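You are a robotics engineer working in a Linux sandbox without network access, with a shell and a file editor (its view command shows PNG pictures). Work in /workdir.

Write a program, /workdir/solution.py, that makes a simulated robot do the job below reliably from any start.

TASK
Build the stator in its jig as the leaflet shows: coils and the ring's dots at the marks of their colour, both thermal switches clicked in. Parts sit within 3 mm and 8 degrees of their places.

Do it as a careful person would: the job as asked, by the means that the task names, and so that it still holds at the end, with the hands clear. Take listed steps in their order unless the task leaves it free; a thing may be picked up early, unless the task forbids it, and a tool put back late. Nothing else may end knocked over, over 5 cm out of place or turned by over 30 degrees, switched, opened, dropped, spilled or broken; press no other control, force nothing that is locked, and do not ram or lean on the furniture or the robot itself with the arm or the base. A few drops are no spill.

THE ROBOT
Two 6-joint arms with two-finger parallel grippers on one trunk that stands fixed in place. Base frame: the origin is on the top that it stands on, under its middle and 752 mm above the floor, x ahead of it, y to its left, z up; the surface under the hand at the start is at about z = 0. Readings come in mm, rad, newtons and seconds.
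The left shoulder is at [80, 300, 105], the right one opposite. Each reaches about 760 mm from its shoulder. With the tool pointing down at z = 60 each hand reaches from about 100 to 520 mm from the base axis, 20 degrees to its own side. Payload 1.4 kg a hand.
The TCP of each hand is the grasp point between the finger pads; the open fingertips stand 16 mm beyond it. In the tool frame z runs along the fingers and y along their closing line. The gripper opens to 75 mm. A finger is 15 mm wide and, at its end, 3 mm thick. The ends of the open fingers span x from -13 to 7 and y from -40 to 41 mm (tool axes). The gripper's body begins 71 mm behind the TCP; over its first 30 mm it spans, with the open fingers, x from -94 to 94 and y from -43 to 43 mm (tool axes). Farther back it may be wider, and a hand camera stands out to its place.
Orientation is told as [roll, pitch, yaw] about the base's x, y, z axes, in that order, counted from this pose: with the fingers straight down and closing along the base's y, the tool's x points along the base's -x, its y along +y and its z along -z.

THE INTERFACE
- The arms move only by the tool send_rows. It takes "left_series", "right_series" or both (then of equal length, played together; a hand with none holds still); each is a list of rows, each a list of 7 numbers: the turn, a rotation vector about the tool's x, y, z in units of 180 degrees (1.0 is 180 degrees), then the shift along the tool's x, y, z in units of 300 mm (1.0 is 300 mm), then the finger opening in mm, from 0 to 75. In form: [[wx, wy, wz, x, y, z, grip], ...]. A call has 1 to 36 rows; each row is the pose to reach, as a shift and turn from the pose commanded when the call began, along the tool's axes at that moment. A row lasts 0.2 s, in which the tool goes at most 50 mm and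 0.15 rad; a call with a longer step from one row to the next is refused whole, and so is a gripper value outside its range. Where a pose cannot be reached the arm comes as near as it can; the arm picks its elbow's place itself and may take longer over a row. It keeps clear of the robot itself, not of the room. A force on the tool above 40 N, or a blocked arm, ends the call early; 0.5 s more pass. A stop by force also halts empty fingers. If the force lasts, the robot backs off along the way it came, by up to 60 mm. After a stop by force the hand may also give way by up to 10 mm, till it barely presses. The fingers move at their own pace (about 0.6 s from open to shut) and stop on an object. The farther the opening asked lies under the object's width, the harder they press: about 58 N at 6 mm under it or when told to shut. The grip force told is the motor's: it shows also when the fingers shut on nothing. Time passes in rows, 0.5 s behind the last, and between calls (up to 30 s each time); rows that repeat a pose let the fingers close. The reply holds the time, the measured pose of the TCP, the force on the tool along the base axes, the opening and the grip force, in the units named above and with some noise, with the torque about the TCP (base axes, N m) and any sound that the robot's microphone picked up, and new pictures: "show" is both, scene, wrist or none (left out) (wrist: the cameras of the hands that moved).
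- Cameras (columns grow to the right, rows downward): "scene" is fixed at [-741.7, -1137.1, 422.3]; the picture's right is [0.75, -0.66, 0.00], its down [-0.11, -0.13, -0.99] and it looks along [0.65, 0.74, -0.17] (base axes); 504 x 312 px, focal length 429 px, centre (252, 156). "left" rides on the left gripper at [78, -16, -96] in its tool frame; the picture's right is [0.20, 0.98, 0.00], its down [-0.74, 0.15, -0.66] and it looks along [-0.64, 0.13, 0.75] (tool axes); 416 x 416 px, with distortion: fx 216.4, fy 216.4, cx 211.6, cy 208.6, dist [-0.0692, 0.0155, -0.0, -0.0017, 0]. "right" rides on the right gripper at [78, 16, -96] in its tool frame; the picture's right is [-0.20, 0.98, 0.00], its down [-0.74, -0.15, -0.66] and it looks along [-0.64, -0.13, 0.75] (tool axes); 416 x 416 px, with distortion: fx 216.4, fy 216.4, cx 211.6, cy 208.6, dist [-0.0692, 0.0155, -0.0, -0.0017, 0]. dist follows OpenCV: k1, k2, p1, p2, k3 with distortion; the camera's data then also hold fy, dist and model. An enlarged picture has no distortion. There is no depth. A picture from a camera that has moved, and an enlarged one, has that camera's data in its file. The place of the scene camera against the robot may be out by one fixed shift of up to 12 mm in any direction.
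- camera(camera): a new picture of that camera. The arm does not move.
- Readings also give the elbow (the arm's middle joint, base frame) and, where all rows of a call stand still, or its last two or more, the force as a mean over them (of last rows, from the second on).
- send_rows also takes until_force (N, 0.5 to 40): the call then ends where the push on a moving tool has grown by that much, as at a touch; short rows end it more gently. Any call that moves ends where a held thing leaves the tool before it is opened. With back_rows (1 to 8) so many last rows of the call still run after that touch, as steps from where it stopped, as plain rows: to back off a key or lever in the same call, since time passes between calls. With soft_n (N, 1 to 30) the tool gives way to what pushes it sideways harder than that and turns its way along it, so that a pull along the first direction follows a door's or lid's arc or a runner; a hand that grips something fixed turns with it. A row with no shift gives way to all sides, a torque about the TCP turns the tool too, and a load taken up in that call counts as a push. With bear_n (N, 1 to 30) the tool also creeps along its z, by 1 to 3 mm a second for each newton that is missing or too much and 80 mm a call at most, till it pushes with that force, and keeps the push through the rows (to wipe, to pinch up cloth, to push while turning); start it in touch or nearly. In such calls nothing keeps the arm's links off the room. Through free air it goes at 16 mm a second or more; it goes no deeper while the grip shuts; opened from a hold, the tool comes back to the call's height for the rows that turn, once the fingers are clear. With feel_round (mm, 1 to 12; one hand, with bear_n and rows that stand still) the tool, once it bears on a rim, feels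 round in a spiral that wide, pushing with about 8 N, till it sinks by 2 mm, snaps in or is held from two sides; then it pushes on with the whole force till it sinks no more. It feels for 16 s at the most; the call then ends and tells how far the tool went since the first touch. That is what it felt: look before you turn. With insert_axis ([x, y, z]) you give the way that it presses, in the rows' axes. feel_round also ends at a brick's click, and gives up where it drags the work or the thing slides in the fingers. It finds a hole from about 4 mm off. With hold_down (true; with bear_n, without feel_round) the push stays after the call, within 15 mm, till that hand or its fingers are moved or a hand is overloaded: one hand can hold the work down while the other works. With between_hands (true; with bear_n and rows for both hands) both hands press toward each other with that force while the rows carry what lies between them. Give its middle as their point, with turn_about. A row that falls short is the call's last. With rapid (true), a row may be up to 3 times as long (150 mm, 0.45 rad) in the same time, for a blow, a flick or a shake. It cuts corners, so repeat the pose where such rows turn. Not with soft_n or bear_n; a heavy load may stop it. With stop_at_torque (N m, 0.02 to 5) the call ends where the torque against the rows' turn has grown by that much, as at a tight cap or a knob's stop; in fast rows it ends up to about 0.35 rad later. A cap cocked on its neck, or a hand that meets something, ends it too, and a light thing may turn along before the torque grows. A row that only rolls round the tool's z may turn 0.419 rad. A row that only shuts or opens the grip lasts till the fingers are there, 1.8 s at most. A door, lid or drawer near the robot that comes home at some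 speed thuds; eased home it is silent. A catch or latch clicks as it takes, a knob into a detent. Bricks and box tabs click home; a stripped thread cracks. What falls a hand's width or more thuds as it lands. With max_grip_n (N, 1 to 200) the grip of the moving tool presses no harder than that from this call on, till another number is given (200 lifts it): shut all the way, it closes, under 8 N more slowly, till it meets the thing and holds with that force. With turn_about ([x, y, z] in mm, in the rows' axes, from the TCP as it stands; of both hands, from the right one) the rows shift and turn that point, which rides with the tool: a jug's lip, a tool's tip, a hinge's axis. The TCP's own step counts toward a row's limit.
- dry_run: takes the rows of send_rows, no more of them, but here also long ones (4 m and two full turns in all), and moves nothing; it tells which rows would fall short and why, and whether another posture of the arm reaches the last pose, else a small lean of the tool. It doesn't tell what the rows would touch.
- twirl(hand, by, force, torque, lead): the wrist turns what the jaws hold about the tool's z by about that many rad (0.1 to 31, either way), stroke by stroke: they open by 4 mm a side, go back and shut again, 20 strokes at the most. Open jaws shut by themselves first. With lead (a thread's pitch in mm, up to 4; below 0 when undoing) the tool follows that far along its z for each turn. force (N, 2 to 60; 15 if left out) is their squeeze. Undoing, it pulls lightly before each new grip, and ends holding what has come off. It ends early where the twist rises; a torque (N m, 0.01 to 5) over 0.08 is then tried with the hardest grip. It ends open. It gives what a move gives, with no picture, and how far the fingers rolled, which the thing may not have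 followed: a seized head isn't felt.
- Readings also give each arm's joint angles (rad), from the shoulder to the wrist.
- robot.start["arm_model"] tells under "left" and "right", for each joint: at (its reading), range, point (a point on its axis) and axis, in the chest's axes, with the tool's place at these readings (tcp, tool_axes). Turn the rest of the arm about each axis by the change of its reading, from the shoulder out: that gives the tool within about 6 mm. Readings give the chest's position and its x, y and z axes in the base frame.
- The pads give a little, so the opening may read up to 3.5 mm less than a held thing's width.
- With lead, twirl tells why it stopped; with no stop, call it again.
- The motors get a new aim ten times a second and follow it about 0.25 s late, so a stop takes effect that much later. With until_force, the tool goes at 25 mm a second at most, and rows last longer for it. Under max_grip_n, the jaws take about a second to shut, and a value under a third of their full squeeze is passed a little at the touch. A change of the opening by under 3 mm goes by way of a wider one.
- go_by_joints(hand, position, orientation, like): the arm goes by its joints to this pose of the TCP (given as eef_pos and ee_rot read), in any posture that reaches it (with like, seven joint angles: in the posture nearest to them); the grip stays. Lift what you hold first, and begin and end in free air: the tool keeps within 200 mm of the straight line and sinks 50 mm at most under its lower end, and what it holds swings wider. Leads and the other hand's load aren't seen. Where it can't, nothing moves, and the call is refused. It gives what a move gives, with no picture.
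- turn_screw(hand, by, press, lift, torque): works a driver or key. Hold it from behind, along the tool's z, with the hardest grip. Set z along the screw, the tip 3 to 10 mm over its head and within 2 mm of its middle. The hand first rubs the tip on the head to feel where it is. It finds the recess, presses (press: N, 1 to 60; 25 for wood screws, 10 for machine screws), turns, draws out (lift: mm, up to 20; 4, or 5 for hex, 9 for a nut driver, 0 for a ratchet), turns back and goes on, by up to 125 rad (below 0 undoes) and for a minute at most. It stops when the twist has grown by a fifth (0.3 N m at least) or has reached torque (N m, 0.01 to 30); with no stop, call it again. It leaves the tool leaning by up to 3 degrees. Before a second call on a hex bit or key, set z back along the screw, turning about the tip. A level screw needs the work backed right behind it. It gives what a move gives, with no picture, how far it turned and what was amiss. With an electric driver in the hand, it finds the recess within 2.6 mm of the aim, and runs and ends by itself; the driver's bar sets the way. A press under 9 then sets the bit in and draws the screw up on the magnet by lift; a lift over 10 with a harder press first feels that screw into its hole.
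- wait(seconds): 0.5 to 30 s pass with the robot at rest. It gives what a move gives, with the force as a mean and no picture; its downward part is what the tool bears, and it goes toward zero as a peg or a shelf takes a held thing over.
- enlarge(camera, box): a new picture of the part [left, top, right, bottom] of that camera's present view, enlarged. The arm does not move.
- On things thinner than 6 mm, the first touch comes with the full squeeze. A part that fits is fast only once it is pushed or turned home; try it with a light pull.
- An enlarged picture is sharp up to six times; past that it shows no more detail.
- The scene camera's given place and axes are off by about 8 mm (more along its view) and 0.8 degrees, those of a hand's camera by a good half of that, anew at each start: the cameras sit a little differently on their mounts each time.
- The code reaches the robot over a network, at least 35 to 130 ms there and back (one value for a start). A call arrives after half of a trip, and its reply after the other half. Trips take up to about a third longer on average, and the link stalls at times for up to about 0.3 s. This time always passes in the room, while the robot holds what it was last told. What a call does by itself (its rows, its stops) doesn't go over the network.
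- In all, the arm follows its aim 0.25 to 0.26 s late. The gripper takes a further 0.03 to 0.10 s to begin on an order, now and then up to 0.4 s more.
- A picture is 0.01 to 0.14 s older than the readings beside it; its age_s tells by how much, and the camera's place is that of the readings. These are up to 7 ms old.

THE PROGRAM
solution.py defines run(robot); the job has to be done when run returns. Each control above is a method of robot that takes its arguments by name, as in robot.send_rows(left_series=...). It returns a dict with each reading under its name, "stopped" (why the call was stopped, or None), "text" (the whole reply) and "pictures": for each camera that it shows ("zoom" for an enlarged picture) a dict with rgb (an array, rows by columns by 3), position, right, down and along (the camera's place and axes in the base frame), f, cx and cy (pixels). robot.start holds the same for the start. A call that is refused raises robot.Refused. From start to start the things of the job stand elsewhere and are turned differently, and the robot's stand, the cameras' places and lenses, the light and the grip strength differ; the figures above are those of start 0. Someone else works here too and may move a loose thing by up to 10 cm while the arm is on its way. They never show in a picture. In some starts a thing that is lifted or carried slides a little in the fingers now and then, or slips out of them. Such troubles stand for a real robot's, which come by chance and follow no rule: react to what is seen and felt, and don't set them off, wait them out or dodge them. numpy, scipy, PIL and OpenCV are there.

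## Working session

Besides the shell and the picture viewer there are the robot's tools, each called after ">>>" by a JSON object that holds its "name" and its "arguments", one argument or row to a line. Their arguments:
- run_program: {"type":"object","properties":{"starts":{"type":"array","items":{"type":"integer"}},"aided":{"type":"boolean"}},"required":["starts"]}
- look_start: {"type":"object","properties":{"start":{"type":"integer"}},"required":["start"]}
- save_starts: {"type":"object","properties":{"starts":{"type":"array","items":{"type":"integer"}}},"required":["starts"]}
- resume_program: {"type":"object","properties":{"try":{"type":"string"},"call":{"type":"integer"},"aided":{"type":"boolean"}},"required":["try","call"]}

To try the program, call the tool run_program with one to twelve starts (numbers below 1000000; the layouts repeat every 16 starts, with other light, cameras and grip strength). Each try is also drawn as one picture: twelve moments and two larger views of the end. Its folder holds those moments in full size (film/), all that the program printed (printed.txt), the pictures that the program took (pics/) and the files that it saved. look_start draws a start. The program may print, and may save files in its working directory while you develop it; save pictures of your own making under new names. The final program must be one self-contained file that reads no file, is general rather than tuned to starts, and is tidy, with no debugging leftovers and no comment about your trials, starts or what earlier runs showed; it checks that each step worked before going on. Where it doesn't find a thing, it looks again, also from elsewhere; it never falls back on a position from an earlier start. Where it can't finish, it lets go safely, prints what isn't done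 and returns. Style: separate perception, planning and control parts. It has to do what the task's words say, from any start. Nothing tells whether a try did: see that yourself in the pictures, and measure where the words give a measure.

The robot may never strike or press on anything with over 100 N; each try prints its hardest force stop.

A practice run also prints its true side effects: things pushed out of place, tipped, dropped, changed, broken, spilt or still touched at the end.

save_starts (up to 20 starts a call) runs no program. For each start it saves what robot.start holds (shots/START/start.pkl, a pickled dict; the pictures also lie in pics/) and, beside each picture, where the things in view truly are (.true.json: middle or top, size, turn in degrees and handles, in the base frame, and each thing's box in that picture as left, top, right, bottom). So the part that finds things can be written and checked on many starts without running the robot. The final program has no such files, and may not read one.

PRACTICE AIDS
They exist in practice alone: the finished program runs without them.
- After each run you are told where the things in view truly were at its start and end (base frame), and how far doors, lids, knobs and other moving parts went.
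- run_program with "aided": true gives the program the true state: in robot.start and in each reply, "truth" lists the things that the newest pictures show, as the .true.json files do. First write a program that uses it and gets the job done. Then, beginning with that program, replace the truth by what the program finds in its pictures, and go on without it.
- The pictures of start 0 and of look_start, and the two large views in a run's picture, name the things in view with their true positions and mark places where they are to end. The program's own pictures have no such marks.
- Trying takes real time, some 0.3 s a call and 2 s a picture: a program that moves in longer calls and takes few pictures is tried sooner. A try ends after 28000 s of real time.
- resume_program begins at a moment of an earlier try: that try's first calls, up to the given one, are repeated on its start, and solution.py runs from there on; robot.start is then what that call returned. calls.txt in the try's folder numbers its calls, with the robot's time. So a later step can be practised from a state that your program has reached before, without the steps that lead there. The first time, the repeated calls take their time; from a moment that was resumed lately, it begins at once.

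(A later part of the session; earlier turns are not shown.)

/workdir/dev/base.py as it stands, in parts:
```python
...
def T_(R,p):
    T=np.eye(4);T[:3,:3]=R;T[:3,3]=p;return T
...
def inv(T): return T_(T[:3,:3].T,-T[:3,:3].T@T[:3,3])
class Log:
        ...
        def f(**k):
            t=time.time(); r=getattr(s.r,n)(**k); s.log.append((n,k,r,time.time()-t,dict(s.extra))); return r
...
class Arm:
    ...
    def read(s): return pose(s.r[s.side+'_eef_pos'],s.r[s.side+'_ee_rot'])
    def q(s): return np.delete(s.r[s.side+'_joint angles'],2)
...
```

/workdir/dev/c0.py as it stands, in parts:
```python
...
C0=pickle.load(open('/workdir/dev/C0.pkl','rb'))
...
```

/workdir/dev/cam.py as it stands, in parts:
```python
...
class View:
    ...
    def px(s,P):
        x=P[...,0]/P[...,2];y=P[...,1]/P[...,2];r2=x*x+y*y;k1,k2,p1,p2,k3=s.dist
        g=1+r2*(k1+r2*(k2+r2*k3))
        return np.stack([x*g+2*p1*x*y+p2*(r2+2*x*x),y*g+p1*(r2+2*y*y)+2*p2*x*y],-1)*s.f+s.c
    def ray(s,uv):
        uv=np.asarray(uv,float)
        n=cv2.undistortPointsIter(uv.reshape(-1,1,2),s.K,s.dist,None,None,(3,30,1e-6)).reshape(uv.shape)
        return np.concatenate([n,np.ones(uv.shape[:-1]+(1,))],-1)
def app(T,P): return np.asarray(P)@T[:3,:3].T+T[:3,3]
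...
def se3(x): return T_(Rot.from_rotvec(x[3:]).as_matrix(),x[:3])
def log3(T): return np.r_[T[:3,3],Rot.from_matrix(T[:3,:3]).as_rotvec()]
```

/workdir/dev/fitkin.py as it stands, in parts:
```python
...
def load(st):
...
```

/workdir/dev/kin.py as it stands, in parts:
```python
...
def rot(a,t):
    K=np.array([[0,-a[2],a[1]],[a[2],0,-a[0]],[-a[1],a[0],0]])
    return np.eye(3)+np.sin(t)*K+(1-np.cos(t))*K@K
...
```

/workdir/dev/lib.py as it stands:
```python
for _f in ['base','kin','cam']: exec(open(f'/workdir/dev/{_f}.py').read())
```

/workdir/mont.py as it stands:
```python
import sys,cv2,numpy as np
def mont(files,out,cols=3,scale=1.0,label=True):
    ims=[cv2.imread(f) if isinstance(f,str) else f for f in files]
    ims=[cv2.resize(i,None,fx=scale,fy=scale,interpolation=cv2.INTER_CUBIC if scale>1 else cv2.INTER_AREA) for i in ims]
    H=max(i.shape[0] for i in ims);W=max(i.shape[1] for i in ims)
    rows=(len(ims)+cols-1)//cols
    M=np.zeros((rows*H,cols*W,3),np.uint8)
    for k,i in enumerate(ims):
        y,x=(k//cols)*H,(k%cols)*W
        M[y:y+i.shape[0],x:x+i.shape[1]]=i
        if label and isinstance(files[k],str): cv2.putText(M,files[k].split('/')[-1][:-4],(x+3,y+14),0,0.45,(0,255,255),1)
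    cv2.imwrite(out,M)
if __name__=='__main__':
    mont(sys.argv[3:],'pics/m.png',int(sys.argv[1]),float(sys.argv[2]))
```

```bash
cd /workdir; cat > dev/t.py <<'E'
exec(open('/workdir/dev/lib.py').read())
from mont import mont
import glob
log=pickle.load(open(sorted(glob.glob('runs/*/log.pkl'))[-1],'rb'))
Z={}
for n,k,r,t,x in log:
    if n=='enlarge': Z.setdefault(x['tag'],[]).append((r['pictures']['zoom'],x))
pickle.dump(Z,open('dev/Z.pkl','wb'))
print({k:len(v) for k,v in Z.items()})
mont([z[0]['rgb'][...,::-1].copy() for z in Z['coil']],'pics/m.png',4,1.0)
mont([z[0]['rgb'][...,::-1].copy() for z in Z['yoke']+Z['jig'][:3]],'pics/m2.png',4,1.0)
E
PYTHONPATH=. python3 dev/t.py
```

```text
Traceback (most recent call last):
  File "/workdir/dev/t.py", line 1, in <module>
    exec(open('/workdir/dev/lib.py').read())
    ~~~~^^^^^^^^^^^^^^^^^^^^^^^^^^^^^^^^^^^^
  File "<string>", line 1, in <module>
  File "<string>", line 1, in <module>
ModuleNotFoundError: No module named 'cv2'
```

View /workdir/pics/m.png

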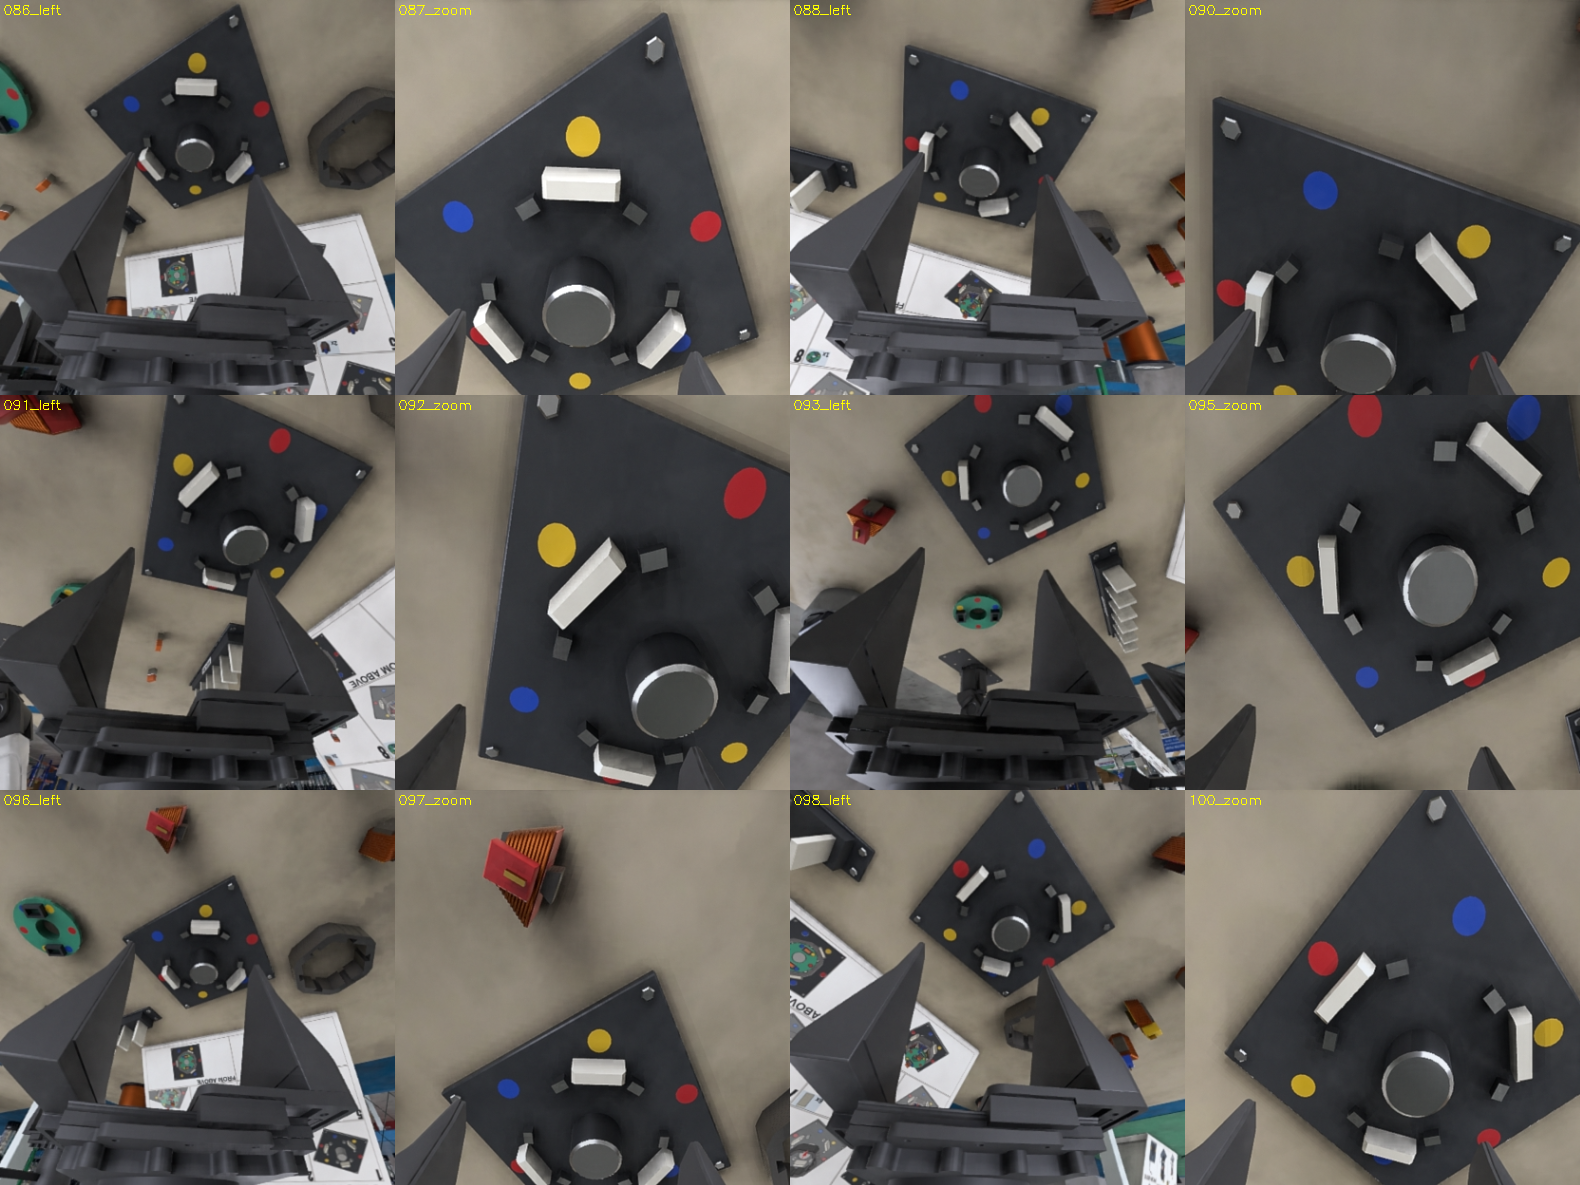

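View /workdir/pics/m2.png

```text
The path /workdir/pics/m2.png does not exist. Please provide a valid path.
```

```bash
cd /workdir; cp mont.py dev/mont.py; python3 dev/t.py
```

```text
{'finger75': 2, 'finger40': 2, 'finger12': 2, 'finger0': 2, 'yoke': 5, 'coil': 8, 'jig': 5, 'ring': 6, 'switch': 4, 'wedge': 5}
```

View /workdir/pics/m.png

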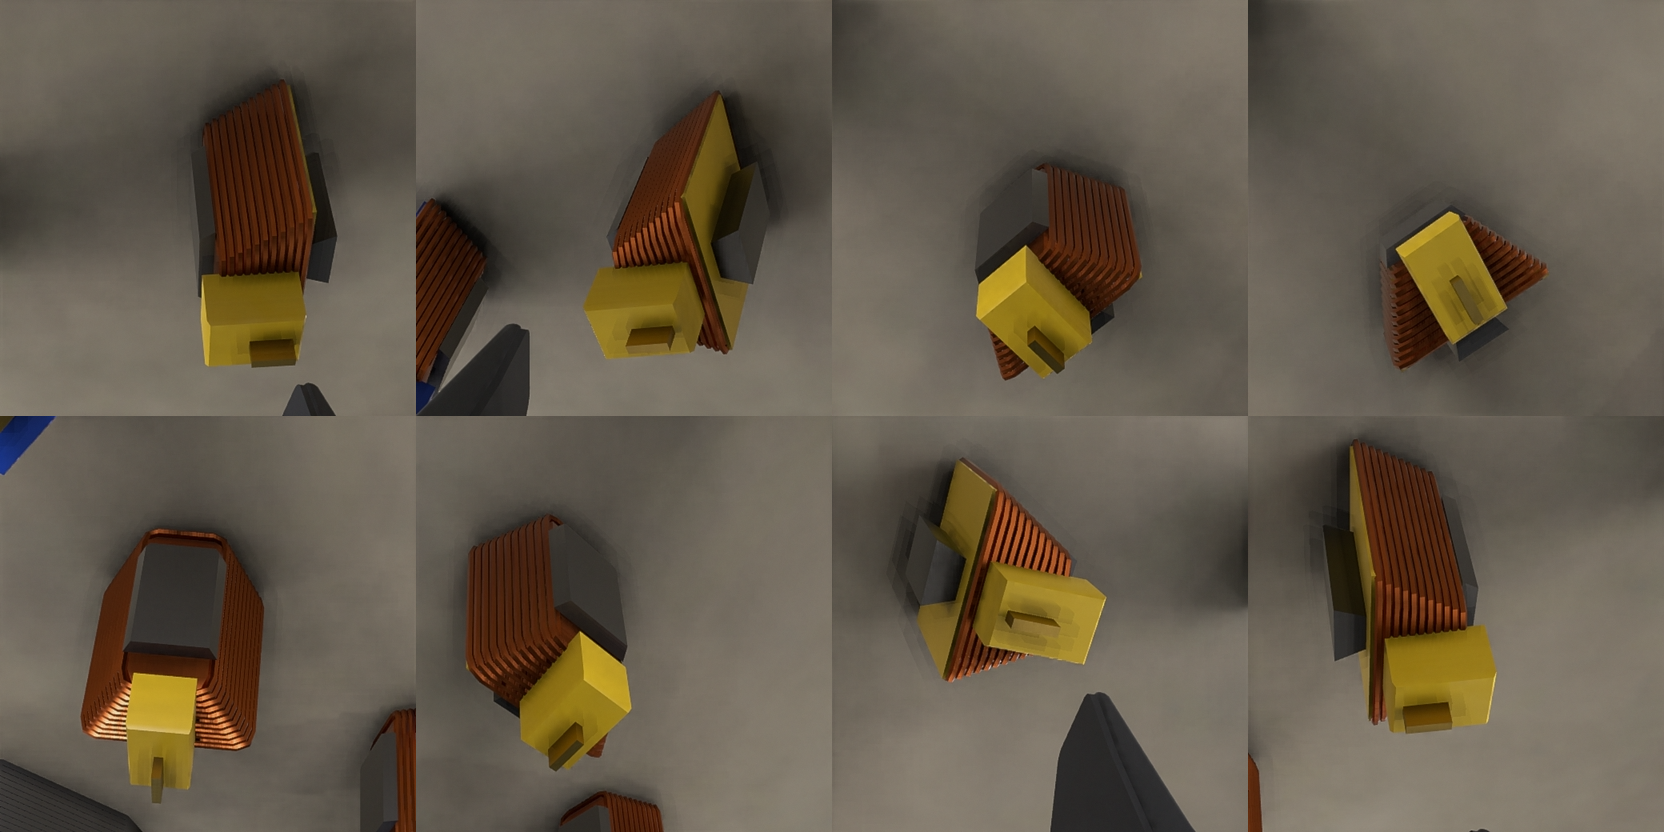

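View /workdir/pics/m2.png

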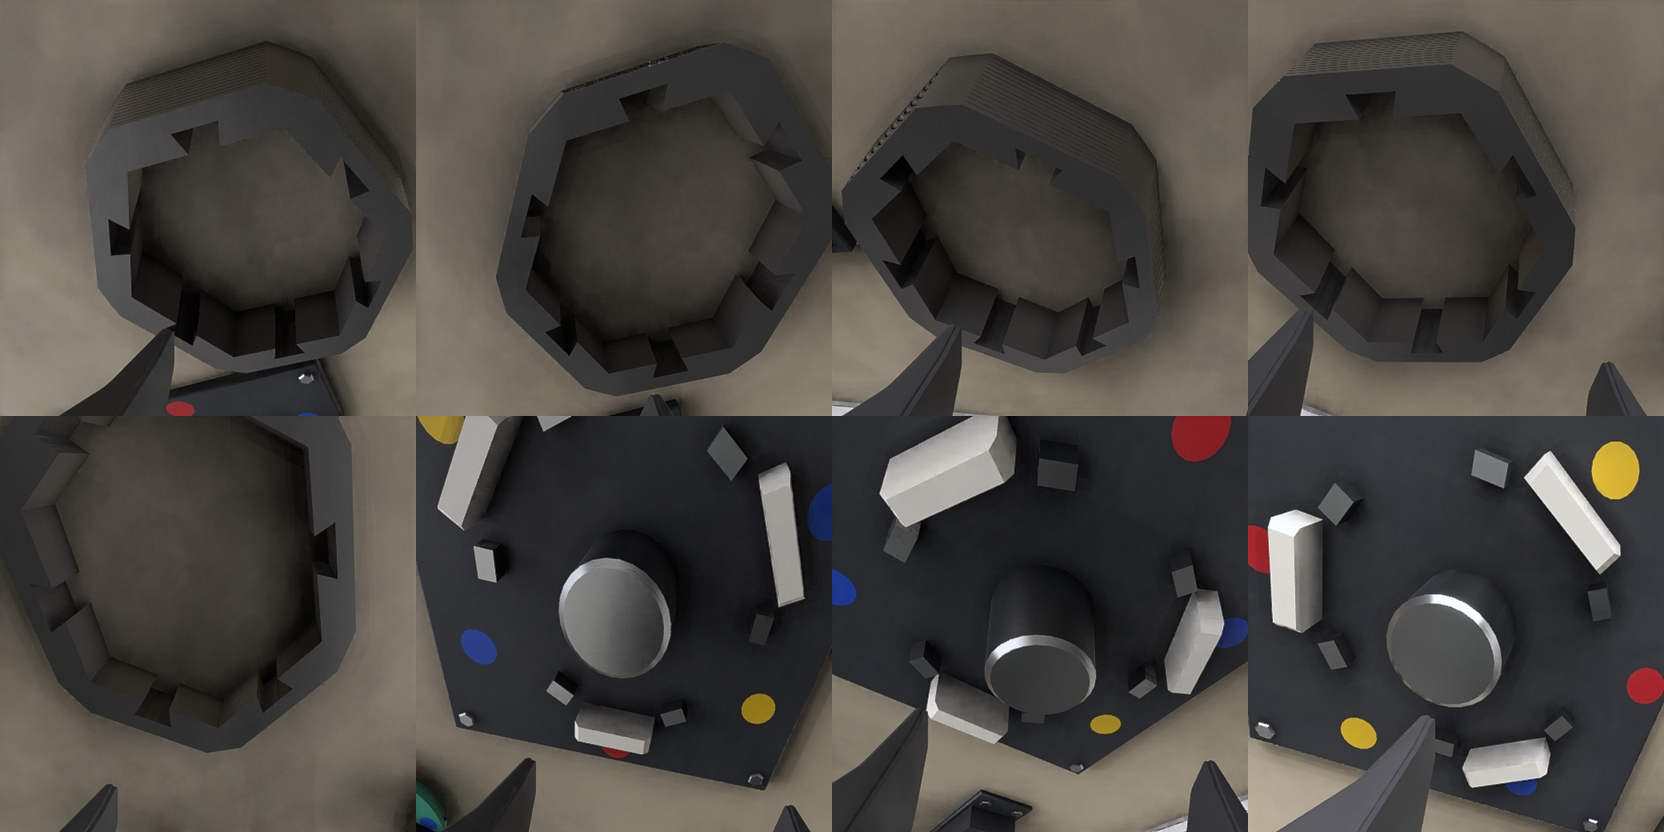

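```bash
cd /workdir; cat > dev/t.py <<'E'
exec(open('/workdir/dev/lib.py').read())
from mont import mont
Z=pickle.load(open('dev/Z.pkl','rb'))
mont([z[0]['rgb'][...,::-1].copy() for z in Z['ring'][:4]+Z['switch'][:2]+Z['wedge'][:2]+Z['finger75'][:1]+Z['finger40'][:1]+Z['finger12'][:1]+Z['finger0'][:1]],'pics/m.png',4,0.9)
E
python3 dev/t.py
```

```text
(no output)
```

View /workdir/pics/m.png

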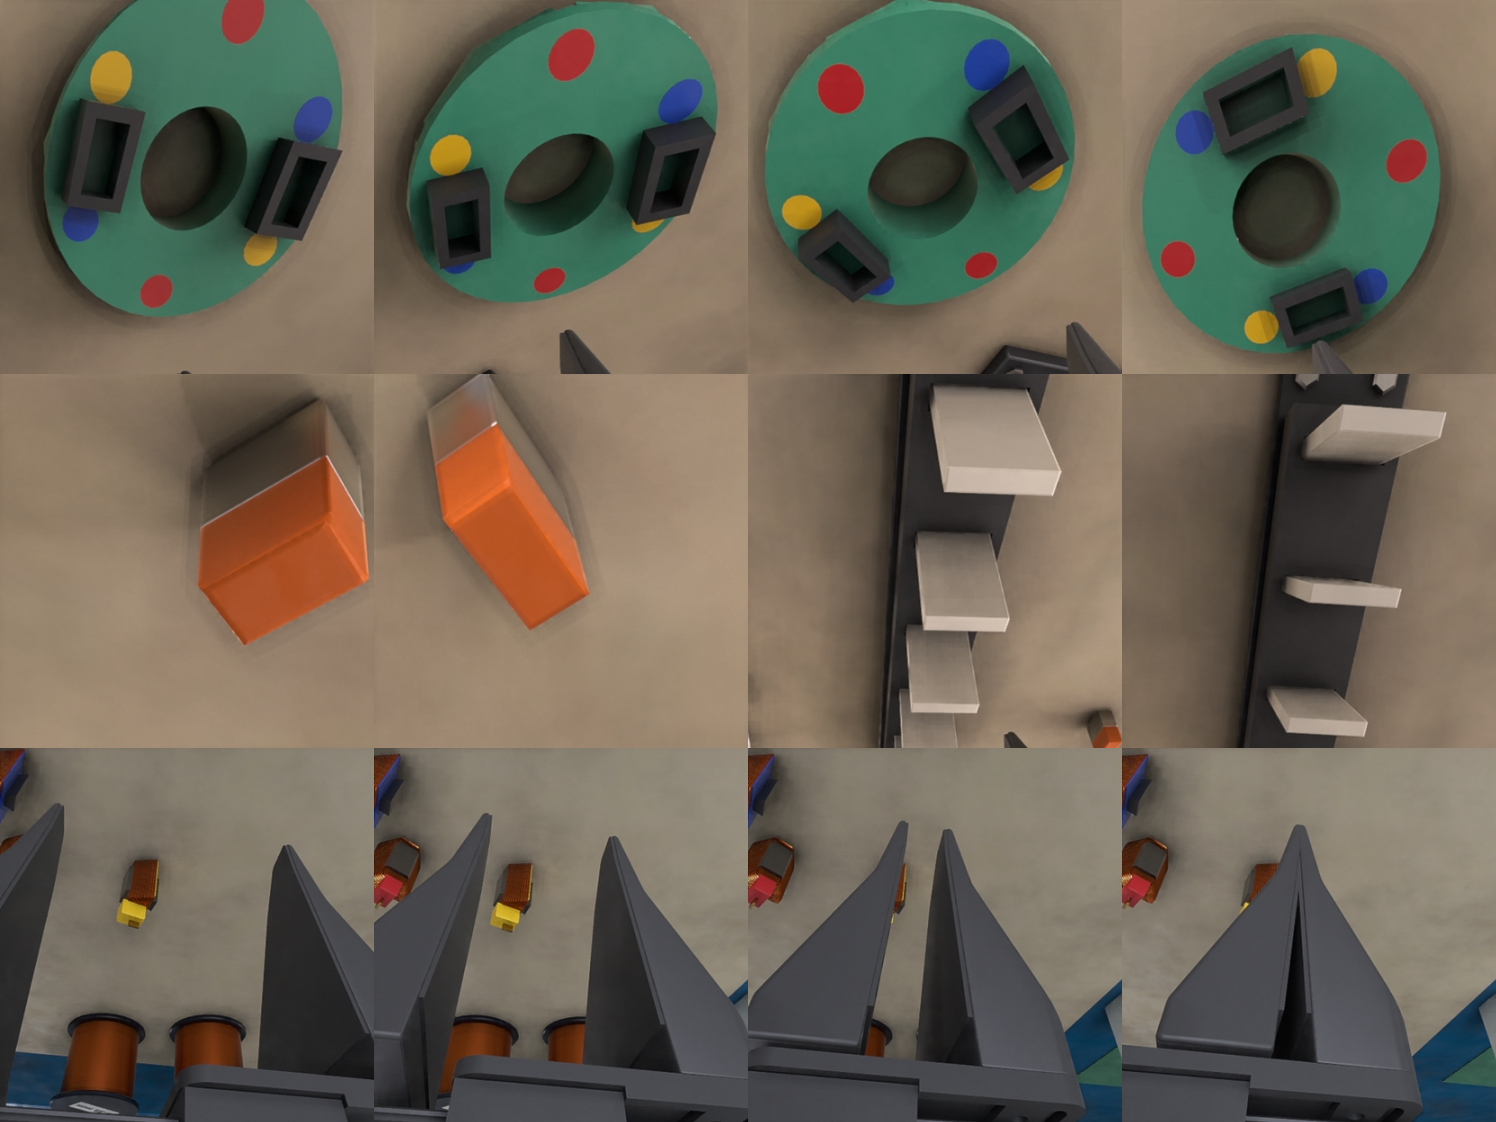

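```bash
cd /workdir; cat > dev/t.py <<'E'
exec(open('/workdir/dev/lib.py').read())
from mont import mont
Z=pickle.load(open('dev/Z.pkl','rb'));C0=pickle.load(open('dev/C0.pkl','rb'))
def ortho(z,T,h,half,n=500,step=10,gain=1.):
    v=View(z[0]);g=np.linspace(-half,half,n);X,Y=np.meshgrid(g,-g)
    u=v.px(app(inv(z[1]['C'])@T,np.stack([X,Y,X*0+h],-1))).astype(np.float32)
    im=np.clip(cv2.remap(v.rgb,u[...,0],u[...,1],cv2.INTER_CUBIC)[...,::-1]*gain,0,255).astype(np.uint8).copy()
    for a in range(-(half//step)*step,half+1,step):
        for b in range(-(half//step)*step,half+1,step):
            cv2.circle(im,(int(round((a+half)/2/half*(n-1))),int(round((half-b)/2/half*(n-1)))),1,(0,255,255) if a and b else (255,0,255),-1)
    return im
P=lambda x,y,a:T_(rot([0,0,1],np.radians(a)),[x,y,1.4])
mont([ortho(Z['yoke'][1],P(411,198,-94),28,60,gain=1.8),ortho(Z['ring'][3],P(188,-112,-120),14,45),ortho(Z['coil'][3],P(280,263,-1),57,25,step=5,gain=1.3),
 ortho(Z['jig'][2],C0['jig'],0,100,gain=1.4),ortho(Z['jig'][2],C0['jig'],20,70),ortho(Z['ring'][3],P(188,-112,-120),24,45)],'pics/m.png',3,1)
E
python3 dev/t.py
```

```text
(no output)
```

View /workdir/pics/m.png

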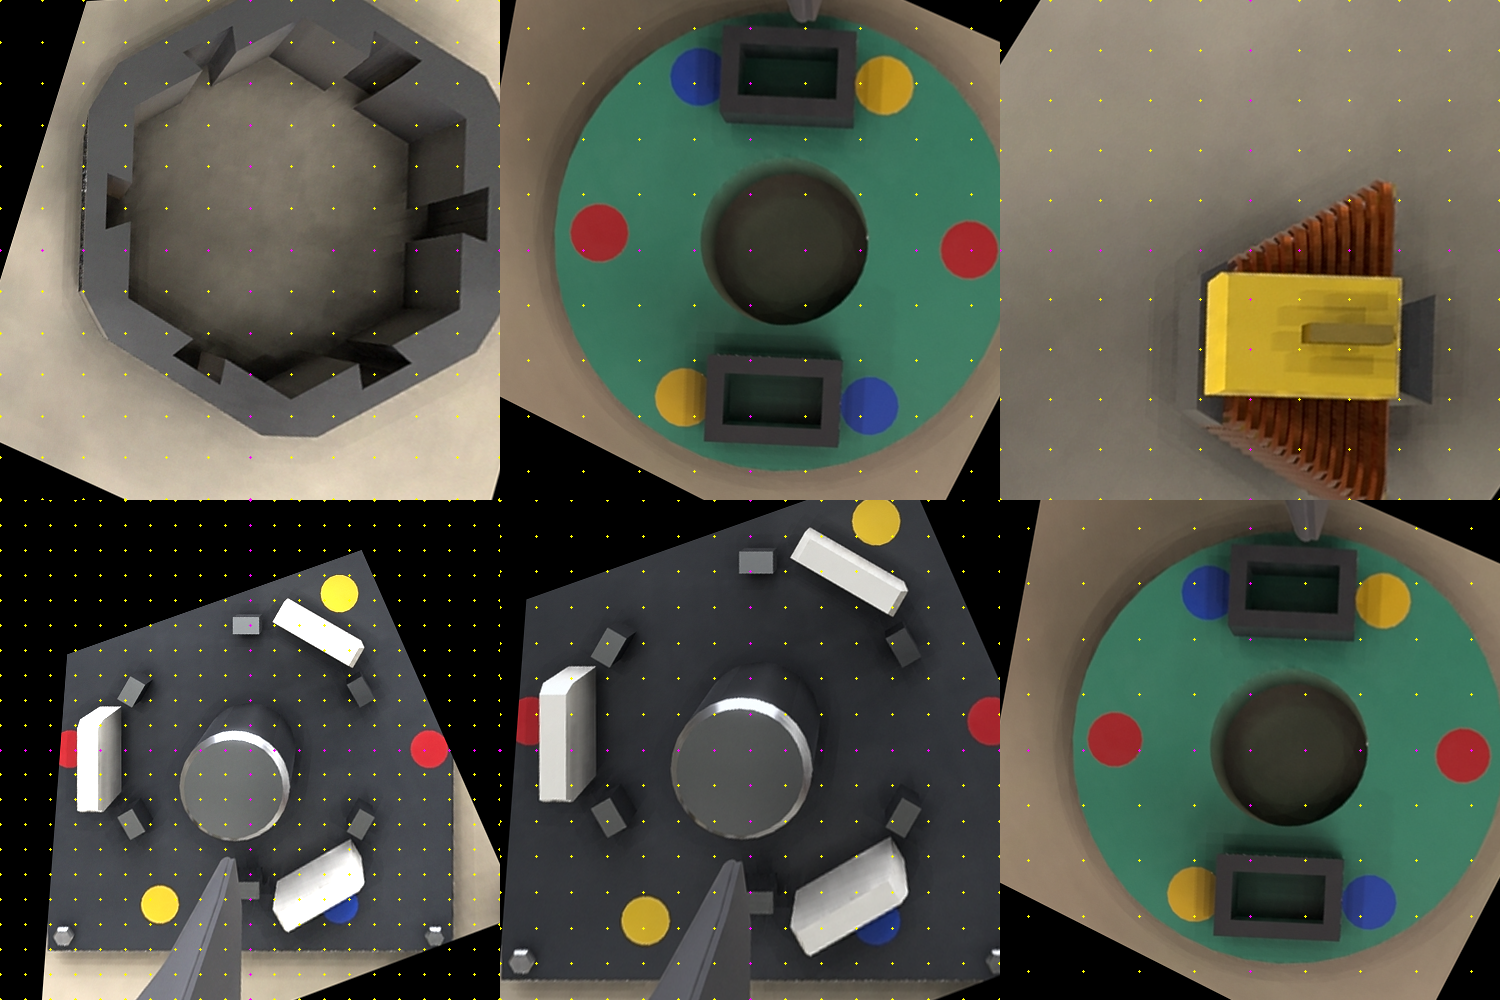

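```bash
cd /workdir; cat > dev/eng.py <<'E'
from scipy.spatial import ConvexHull
PAINT={'table':(150,136,112),'plate':(46,47,52),'red':(170,36,42),'yellow':(200,160,36),'blue':(38,62,160),'white':(205,200,190),
 'steel':(84,84,84),'iron':(66,64,62),'copper':(105,46,20),'brass':(120,95,40),'green':(56,122,92),'black':(52,50,50),'orange':(205,88,36),'tin':(112,100,84),'finger':(70,70,76)}
NAMES=list(PAINT);ALBEDO=np.array([PAINT[n] for n in NAMES],float)
def prism(poly,z0,z1): return np.array([[x,y,z] for z in (z0,z1) for x,y in poly],float)
def box(x0,x1,y0,y1,z0,z1): return prism([(x0,y0),(x1,y0),(x1,y1),(x0,y1)],z0,z1)
def circle(r,n=24,x=0,y=0): a=np.arange(n)*2*np.pi/n;return np.c_[x+r*np.cos(a),y+r*np.sin(a)]
def turned(V,deg): return V@rot([0,0,1],np.radians(deg)).T
class Body:
    """solids: (vertices, paint, spacing of edge samples or 0)"""
    def __init__(s,solids):
        s.solids=[];idx=[];N=[];s.V=np.vstack([v for v,_,_ in solids]);o=0
        for V,paint,step in solids:
            h=ConvexHull(V);eq=h.equations[np.unique(h.equations.round(5)+0.,axis=0,return_index=True)[1]]
            c=V.mean(0);s.solids.append((eq,NAMES.index(paint),c,np.linalg.norm(V-c,axis=1).max()))
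            on=abs(V@eq[:,:3].T+eq[:,3])<2e-3;flat=np.ptp(V[:,2])<0.2
            for i,j in zip(*np.nonzero(np.triu(on.astype(int)@on.T==2,1))) if step else ():
                L=np.linalg.norm(V[i]-V[j])
                if L<0.8 or flat and V[i,2]<V[:,2].max(): continue
                n=max(1,int(round(L/step)))
                for t in (np.arange(n)+0.5)/n: idx.append((o+i,o+j,t,len(s.solids)-1));N.append(eq[on[i]&on[j],:3])
            o+=len(V)
        s.idx=np.array(idx).reshape(-1,4);s.N=np.array(N).reshape(-1,2,3);s.P,s.D=s.samples(s.V)
        s.centre=(s.V.min(0)+s.V.max(0))/2;s.radius=np.linalg.norm(s.V-s.centre,axis=1).max()
    def samples(s,V):
        a,b,t=V[s.idx[:,0].astype(int)],V[s.idx[:,1].astype(int)],s.idx[:,2:3]
        return a+(b-a)*t,(b-a)/np.linalg.norm(b-a,axis=1)[:,None]
def cast(scene,o,D,floor=0.):
    """rays from o along unit D: distance, paint, normal, item"""
    t=np.where(D[:,2]<-1e-3,(floor-o[2])/np.minimum(D[:,2],-1e-3),1e4);paint=np.zeros(len(D),int);nrm=np.tile([0.,0,1],(len(D),1));item=np.full(len(D),-1)
    for k,(body,T) in enumerate(scene):
        ob=(o-T[:3,3])@T[:3,:3];Db=D@T[:3,:3];c=body.centre-ob
        near=np.nonzero(Db@c>np.sqrt(max(c@c-body.radius**2,0))-1e4*(c@c<body.radius**2))[0]
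        if not len(near): continue
        Dn=Db[near]
        for eq,p,c,r in body.solids:
            c=c-ob;I=near[Dn@c>np.sqrt(c@c-r*r)] if c@c>r*r else near
            if not len(I): continue
            den=Db[I]@eq[:,:3].T;den[den==0]=1e-12;tt=-(eq[:,:3]@ob+eq[:,3])/den
            ent=np.where(den<0,tt,-1e9);f=ent.argmax(1);t0=ent.max(1)
            hit=(t0<np.where(den>0,tt,1e9).min(1))&(t0>0)&(t0<t[I]);I=I[hit]
            t[I]=t0[hit];paint[I]=p;nrm[I]=eq[f[hit],:3]@T[:3,:3].T;item[I]=k
    return t,paint,nrm,item
def unit(v): return v/np.linalg.norm(v,axis=-1,keepdims=True)
def shade(paint,nrm): return ALBEDO[paint]*(0.76+0.24*nrm[...,2:])
def edges(v,C,scene,k,floor=0.,side=1.0,mincon=12):
    body,T=scene[k];P=app(T,body.P);o=C[:3,3];W=inv(C);X=app(W,P);ray=P-o
    I=np.nonzero((X[:,2]>20)&(np.hypot(X[:,0],X[:,1])<1.6*X[:,2])&(np.einsum('nij,nj->ni',body.N,ray@T[:3,:3]).min(1)<0))[0]
    u=v.px(X[I]);keep=((u>4)&(u<np.array(v.rgb.shape[1::-1])-5)).all(1);I=I[keep];u=u[keep]
    Dw=body.D[I]@T[:3,:3].T;dist=np.linalg.norm(ray[I],axis=1);d=ray[I]/dist[:,None];m=np.cross(d,Dw);sin=np.linalg.norm(m,axis=1);m=m/np.maximum(sin,1e-6)[:,None]
    n=len(I);e=side/v.f
    t,paint,nrm,item=cast(scene,o,np.vstack([d,unit(d+m*e),unit(d-m*e)]),floor)
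    col=shade(paint,nrm);a,b=col[n:2*n],col[2*n:]
    tan=v.px(app(W,P[I]+0.1*Dw))-u;nn=unit(np.c_[tan[:,1],-tan[:,0]]+1e-12);nn*=np.sign(((v.px(app(W,P[I]+0.1*m))-u)*nn).sum(1))[:,None]
    good=(t[:n]>dist-0.3)&(sin>0.25)&(np.linalg.norm(a-b,axis=1)>mincon)
    return dict(I=I[good],u=u[good],n=nn[good],a=a[good],b=b[good],pa=paint[n:2*n][good],pb=paint[2*n:][good],ia=item[n:2*n][good],ib=item[2*n:][good])
def search(v,E,R):
    st=0.5;k=int(np.ceil(R/st));s=np.arange(-k-6,k+7)*st;n=E['n'];tn=np.c_[-n[:,1],n[:,0]]
    im=v.rgb.astype(np.float32);pr=0
    for w in (-1,0,1):
        xy=(E['u'][:,None]+tn[:,None]*w+n[:,None]*s[None,:,None]).astype(np.float32)
        pr=pr+cv2.remap(im,xy[...,0],xy[...,1],cv2.INTER_LINEAR,borderMode=cv2.BORDER_REPLICATE)/3
    x=np.arange(-4,5);ker=x*np.exp(-x*x/5.);ker/=abs(ker).sum()/2
    G=sum(w*pr[:,4+i:pr.shape[1]-4+i] for i,w in zip(x,ker));s=s[4:-4]
    g=np.einsum('nsc,nc->ns',G,unit(E['a']-E['b']));cos=g/(np.linalg.norm(G,axis=2)+1e-6)
    peak=(g[:,1:-1]>=g[:,:-2])&(g[:,1:-1]>g[:,2:])&(cos[:,1:-1]>0.5)
    sc=np.where(peak,np.maximum(g[:,1:-1],0)*cos[:,1:-1]*np.exp(-0.5*(s[1:-1]/R)**2*1.5),0);j=sc.argmax(1)+1;r=np.arange(len(j))
    a,b,c=g[r,j-1],g[r,j],g[r,j+1];off=s[j]+st*np.clip(0.5*(a-c)/np.minimum(a-2*b+c,-1e-6),-1,1)
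    return off,np.where(sc.max(1)>0,np.maximum(b,0),0)
def draw(v,C,scene,ks,floor=0.,scale=1,gain=1.):
    im=cv2.resize(np.clip(v.rgb[...,::-1]*gain,0,255).astype(np.uint8),None,fx=scale,fy=scale,interpolation=cv2.INTER_CUBIC)
    for k in ks:
        E=edges(v,C,scene,k,floor)
        for u in E['u']: cv2.circle(im,tuple((((u+0.5)*scale-0.5)*16).round().astype(int).tolist()),14,(0,255,0),-1,cv2.LINE_AA,4)
    return im
E
cat > dev/models.py <<'E'
DOTS=['red','yellow','blue']*2
def jig(p):
    S=[(box(-p['px'],p['px'],-p['py'],p['py'],-p['pt'],0),'plate',4)]
    for k in range(6):
        S.append((turned(prism(circle(7.5,24,72),0,0.05),60*k),DOTS[k],2))
        S.append((turned(box(p['r0'],p['r1'],-p['rw'],p['rw'],0,p['rh']),60*k+30),'iron',2))
    for k in (60,180,300):
        c=p['bc'];S.append((turned(np.vstack([box(p['b0'],p['b1'],-p['bw'],p['bw'],0,p['bh']-c),box(p['b0']+p['bx'],p['b1']-p['bx'],-p['bw']+p['bx'],p['bw']-p['bx'],p['bh'],p['bh'])[:4]]),k),'white',2))
    S.append((np.vstack([prism(circle(p['mr'],32),0,p['mh']-p['mc']),prism(circle(p['mr']-p['mx'],32),p['mh'],p['mh'])[:32]]),'steel',3))
    return S
PJ=dict(px=82,py=82,pt=8,r0=44.5,r1=51,rw=4.5,rh=7,b0=51.7,b1=60,bw=16,bh=20,bc=2,bx=2,mr=17.5,mh=38,mc=2,mx=2)
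def yoke(p):
    S=[];t=np.tan(np.pi/6);a,A,h=p['a'],p['A'],p['h'];yc=(p['c']-A*np.cos(np.pi/6))*2
    for k in range(6):
        for s in (1,-1):
            S.append((turned(prism([(a,s*p['w0']),(p['d'],s*p['w1']),(p['d'],s*p['d']*t),(a,s*a*t)],0,h),60*k),'iron',2))
        S.append((turned(prism([(p['d'],-p['d']*t),(p['c']*np.cos(np.pi/6),-p['c']/2),(A,-yc),(A,yc),(p['c']*np.cos(np.pi/6),p['c']/2),(p['d'],p['d']*t)],0,h),60*k),'iron',2))
    return S
PY=dict(a=40,A=51,h=28,c=55,d=46,w0=4.2,w1=6.4)
def coil(p,col='yellow'):
    tz=lambda x0,y0,x1,y1,z0,z1:prism([(x0,-y0),(x1,-y1),(x1,y1),(x0,y0)],z0,z1)
    r=p['rr']
    W=np.vstack([tz(p['c0'],p['cy0'],p['c1'],p['cy1'],r,p['ch']-r),tz(p['c0'],p['cy0']-r,p['c1'],p['cy1']-r,0,p['ch'])])
    return [(W,'copper',1.5),(box(p['c1'],p['f1'],-p['fw'],p['fw'],p['fz0'],p['fz1']),col,1.5),
      (tz(p['f1'],p['dw0'],p['d1'],p['dw1'],p['z0'],p['z1']),'iron',1.2),(tz(p['s0'],p['sw0'],p['c0'],p['sw1'],p['sz0'],p['sz1']),'iron',1.5),
      (box(-p['tl'],p['tl'],-p['tw'],p['tw'],p['ch'],p['th']),col,1),(box(p['b0'],p['b1'],-p['bw'],p['bw'],p['th'],63),'brass',1)]
PC=dict(rr=2,c0=-6.5,cy0=9,c1=10,cy1=19.5,ch=44,f1=10.6,fw=18,fz0=1.5,fz1=42.5,dw0=3.5,d1=16,dw1=5.8,z0=8,z1=36,s0=-10,sw0=8,sw1=9,sz0=8,sz1=36,tl=8.5,tw=6,th=57,b0=-1.5,b1=6,bw=0.9)
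def ring(p):
    S=[];o=circle(p['R'],48);i=circle(p['r'],48)
    for k in range(48): S.append((prism([i[k],o[k],o[k-1],i[k-1]],p['z0'],p['h']),'green',3))
    for k in range(6): S.append((turned(prism(circle(p['dr'],20,p['dR']),p['h'],p['h']+0.05),60*k),DOTS[k],1.5))
    for k in (90,270):
        x,a,b,c,d,h,H=p['sx'],p['ix'],p['iy'],p['ox'],p['oy'],p['h'],p['H']
        for B in (box(x-c,x-a,-d,d,h,H),box(x+a,x+c,-d,d,h,H),box(x-a,x+a,b,d,h,H),box(x-a,x+a,-d,-b,h,H)): S.append((turned(B,k),'black',1.5))
    return S
PR=dict(R=41,r=14,z0=7,h=14,dr=5,dR=33,sx=28.5,ix=4.5,iy=8.6,ox=7.5,oy=11.6,H=24)
def switch(p): return [(box(-p['a'],p['a'],-p['b'],p['b'],0,p['m']),'tin',1),(box(-p['c'],p['c'],-p['d'],p['d'],p['m'],p['h']),'orange',1)]
PS=dict(a=8,b=4,c=8,d=4,m=12,h=24)
def rack(p):
    S=[(box(-p['a'],p['a'],-p['b'],p['b'],0,p['t']),'plate',3),(box(-p['c'],p['c'],-p['d'],p['d'],p['t'],p['h']),'plate',3)]
    for k in range(6): S.append((box(-p['wa'],p['wa'],-90+36*k-p['wb'],-90+36*k+p['wb'],4,p['wh']),'white',1.5))
    return S
PK=dict(a=22,b=125,t=4,c=17,d=105,h=20,wa=12,wb=2.5,wh=62)
E
cat > dev/pfit.py <<'E'
exec(open('/workdir/dev/lib.py').read());exec(open('/workdir/dev/eng.py').read());exec(open('/workdir/dev/models.py').read())
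from mont import mont
import sys
Z=pickle.load(open('dev/Z.pkl','rb'));C0=pickle.load(open('dev/C0.pkl','rb'))
G=T_(rot([0,0,1],np.radians(-1.7)),[0,0,0]);G[:3,3]=[0,-50,0]-G[:3,:3]@[0,-50,0]
P=lambda x,y,a:G@T_(rot([0,0,1],np.radians(a)),[x,y,1.4])
def pfit(shots,make,p,T,fixed=(),Rs=(20,12,8,5,4,3,3,2,2,2),floor=1.4,show=4,scale=1,gain=1.3,sig=(.4,.4,.4,.002,.002,.002),free_after=3):
    p=dict(p);p0=dict(p);vs=[View(z[0]) for z in shots];Cs=[z[1]['C'] for z in shots];keys=[k for k in p if k not in fixed];nk=len(keys)
    X=np.zeros((len(vs),6));sig=np.array(sig)
    for it,R in enumerate(Rs):
        B=Body(make(p));dP=[]
        for k in keys: q=dict(p);q[k]+=0.01;dP.append((B.samples(np.vstack([s[0] for s in make(q)]))[0]-B.P)/0.01)
        dP=np.array(dP).reshape(nk,len(B.P),3);A=[];b=[];W=[];n=nk+6+6*len(vs)
        for i,(v,C) in enumerate(zip(vs,Cs)):
            Ti=T@se3(X[i]);E=edges(v,C,[(B,Ti)],0,floor);off,g=search(v,E,R);Pm=B.P[E['I']];M=inv(C)@Ti
            gr=np.stack([((v.px(app(M,Pm+d*0.01))-E['u'])*E['n']).sum(1)/0.01 for d in np.eye(3)],1)
            Jt=np.c_[gr,np.cross(Pm,gr)];a=np.zeros((len(Pm),n));a[:,:nk]=np.einsum('knc,nc->nk',dP[:,E['I']],gr);a[:,nk:nk+6]=Jt;a[:,nk+6+6*i:nk+12+6*i]=Jt
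            A.append(a);b.append(off);W.append(np.minimum(g/15,1))
        A=np.vstack(A);b=np.concatenate(b);W=np.concatenate(W);x=np.zeros(n)
        pr=np.r_[np.full(nk,1/(0.01 if it<free_after else 2)),[.01,.01,1/1.,100,100,.1],np.tile(1/sig,len(vs))]*3;x0=np.r_[[p[k]-p0[k] for k in keys],0,0,T[2,3]-(floor if make is not jig else T[2,3]),0,0,0,X.ravel()]
        for c in (R/2,R/3,R/4,R/5,R/5):
            w=W/(1+((b-A@x)/c)**2);H=(A*w[:,None]).T@A+np.diag(pr**2);x=np.linalg.solve(H,(A*w[:,None]).T@b-pr**2*x0)
        for k,d in zip(keys,x): p[k]+=d
        T=T@se3(x[nk:nk+6]);X+=x[nk+6:].reshape(-1,6)
    sd=np.sqrt(np.diag(np.linalg.inv(H)))*0.6
    print('res',np.median(abs(b-A@x)[W>0.5]).round(2),'pose',log3(inv(G)@T)*[1,1,1,57.3,57.3,57.3]);print(' '.join(f'{k}={p[k]:.2f}({s:.2f})' for k,s in zip(keys,sd)))
    B=Body(make(p))
    return p,[draw(v,C,[(B,T@se3(x))],[0],floor,scale,gain) for v,C,x in list(zip(vs,Cs,X))[:show]]
if __name__=='__main__':
    ims=[]
    ims+=pfit(Z['coil'],coil,PC,P(280,263,-1)@se3(np.array([-3,0,0,0,0,0])),show=8)[1][1:7:2][:3]
    ims+=pfit(Z['yoke'],yoke,PY,P(411,198,-94),fixed=['h'],gain=1.8)[1][:1]
    ims+=pfit(Z['ring'],ring,PR,P(188,-112,-120),fixed=['H'])[1][1:2]
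    ims+=pfit(Z['jig'],jig,PJ,C0['jig'],Rs=(5,5,5,4,4,3,3,2,2),free_after=1)[1][1:2]
    ims+=pfit(Z['switch'],switch,PS,P(293,-284,45),Rs=(40,30,20,10,6,4,3,3))[1][:1]
    ims+=pfit(Z['wedge'],rack,PK,P(400,-220,0),fixed=['wh'])[1][1:2]
    mont(ims,'pics/m.png',4,1)
E
time python3 dev/pfit.py
```

```text
res 0.39 pose [277.294 263.169   1.914   0.181  -0.013  -0.838]
rr=2.96(0.05) c0=-5.82(0.02) cy0=9.25(0.02) c1=10.71(0.02) cy1=18.29(0.02) ch=45.20(0.04) f1=11.16(0.02) fw=17.64(0.04) fz0=1.92(0.22) fz1=44.57(0.06) dw0=3.76(0.03) d1=17.53(0.02) dw1=6.18(0.03) z0=9.94(0.22) z1=36.91(0.04) s0=-9.04(0.03) sw0=7.53(0.05) sw1=9.26(0.02) sz0=9.67(0.07) sz1=36.76(0.06) tl=9.01(0.01) tw=5.68(0.01) th=57.96(0.03) b0=-0.88(0.02) b1=7.11(0.02) bw=0.89(0.01)
res 0.1 pose [413.004 197.456   1.544   0.125   0.059 -94.275]
a=39.99(0.02) A=51.02(0.02) c=55.08(0.03) d=45.98(0.03) w0=4.59(0.02) w1=6.74(0.03)
res 0.16 pose [ 187.428 -112.113    1.177   -0.041   -0.023 -120.752]
R=40.96(0.02) r=14.96(0.01) z0=8.07(0.14) h=16.07(0.02) dr=5.23(0.01) dR=33.03(0.02) sx=28.03(0.01) ix=4.37(0.01) iy=8.38(0.02) ox=7.41(0.01) oy=11.39(0.01)
res 0.23 pose [330.41   39.689   9.215   0.085   0.03   89.594]
px=81.16(0.05) py=81.12(0.04) pt=8.00(0.40) r0=44.69(0.13) r1=50.88(0.10) rw=5.04(0.02) rh=9.00(0.06) b0=51.55(0.02) b1=59.98(0.02) bw=17.05(0.02) bh=19.07(0.04) bc=0.84(0.06) bx=0.43(0.02) mr=18.56(0.01) mh=34.73(0.10) mc=2.68(0.11) mx=1.18(0.05)
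res 0.33 pose [ 291.61  -283.599    1.345    0.047   -0.471   44.369]
a=7.85(0.01) b=3.91(0.01) c=7.84(0.01) d=3.92(0.01) m=12.53(0.04) h=23.52(0.05)
res 0.23 pose [ 399.415 -221.622    1.211   -0.128   -0.261   -0.429]
a=19.86(0.02) b=124.96(0.25) t=3.33(0.08) c=18.66(0.02) d=105.23(0.17) h=18.60(0.07) wa=12.29(0.01) wb=2.34(0.01)
real	0m11.107s
user	0m12.397s
sys	0m3.652s
```

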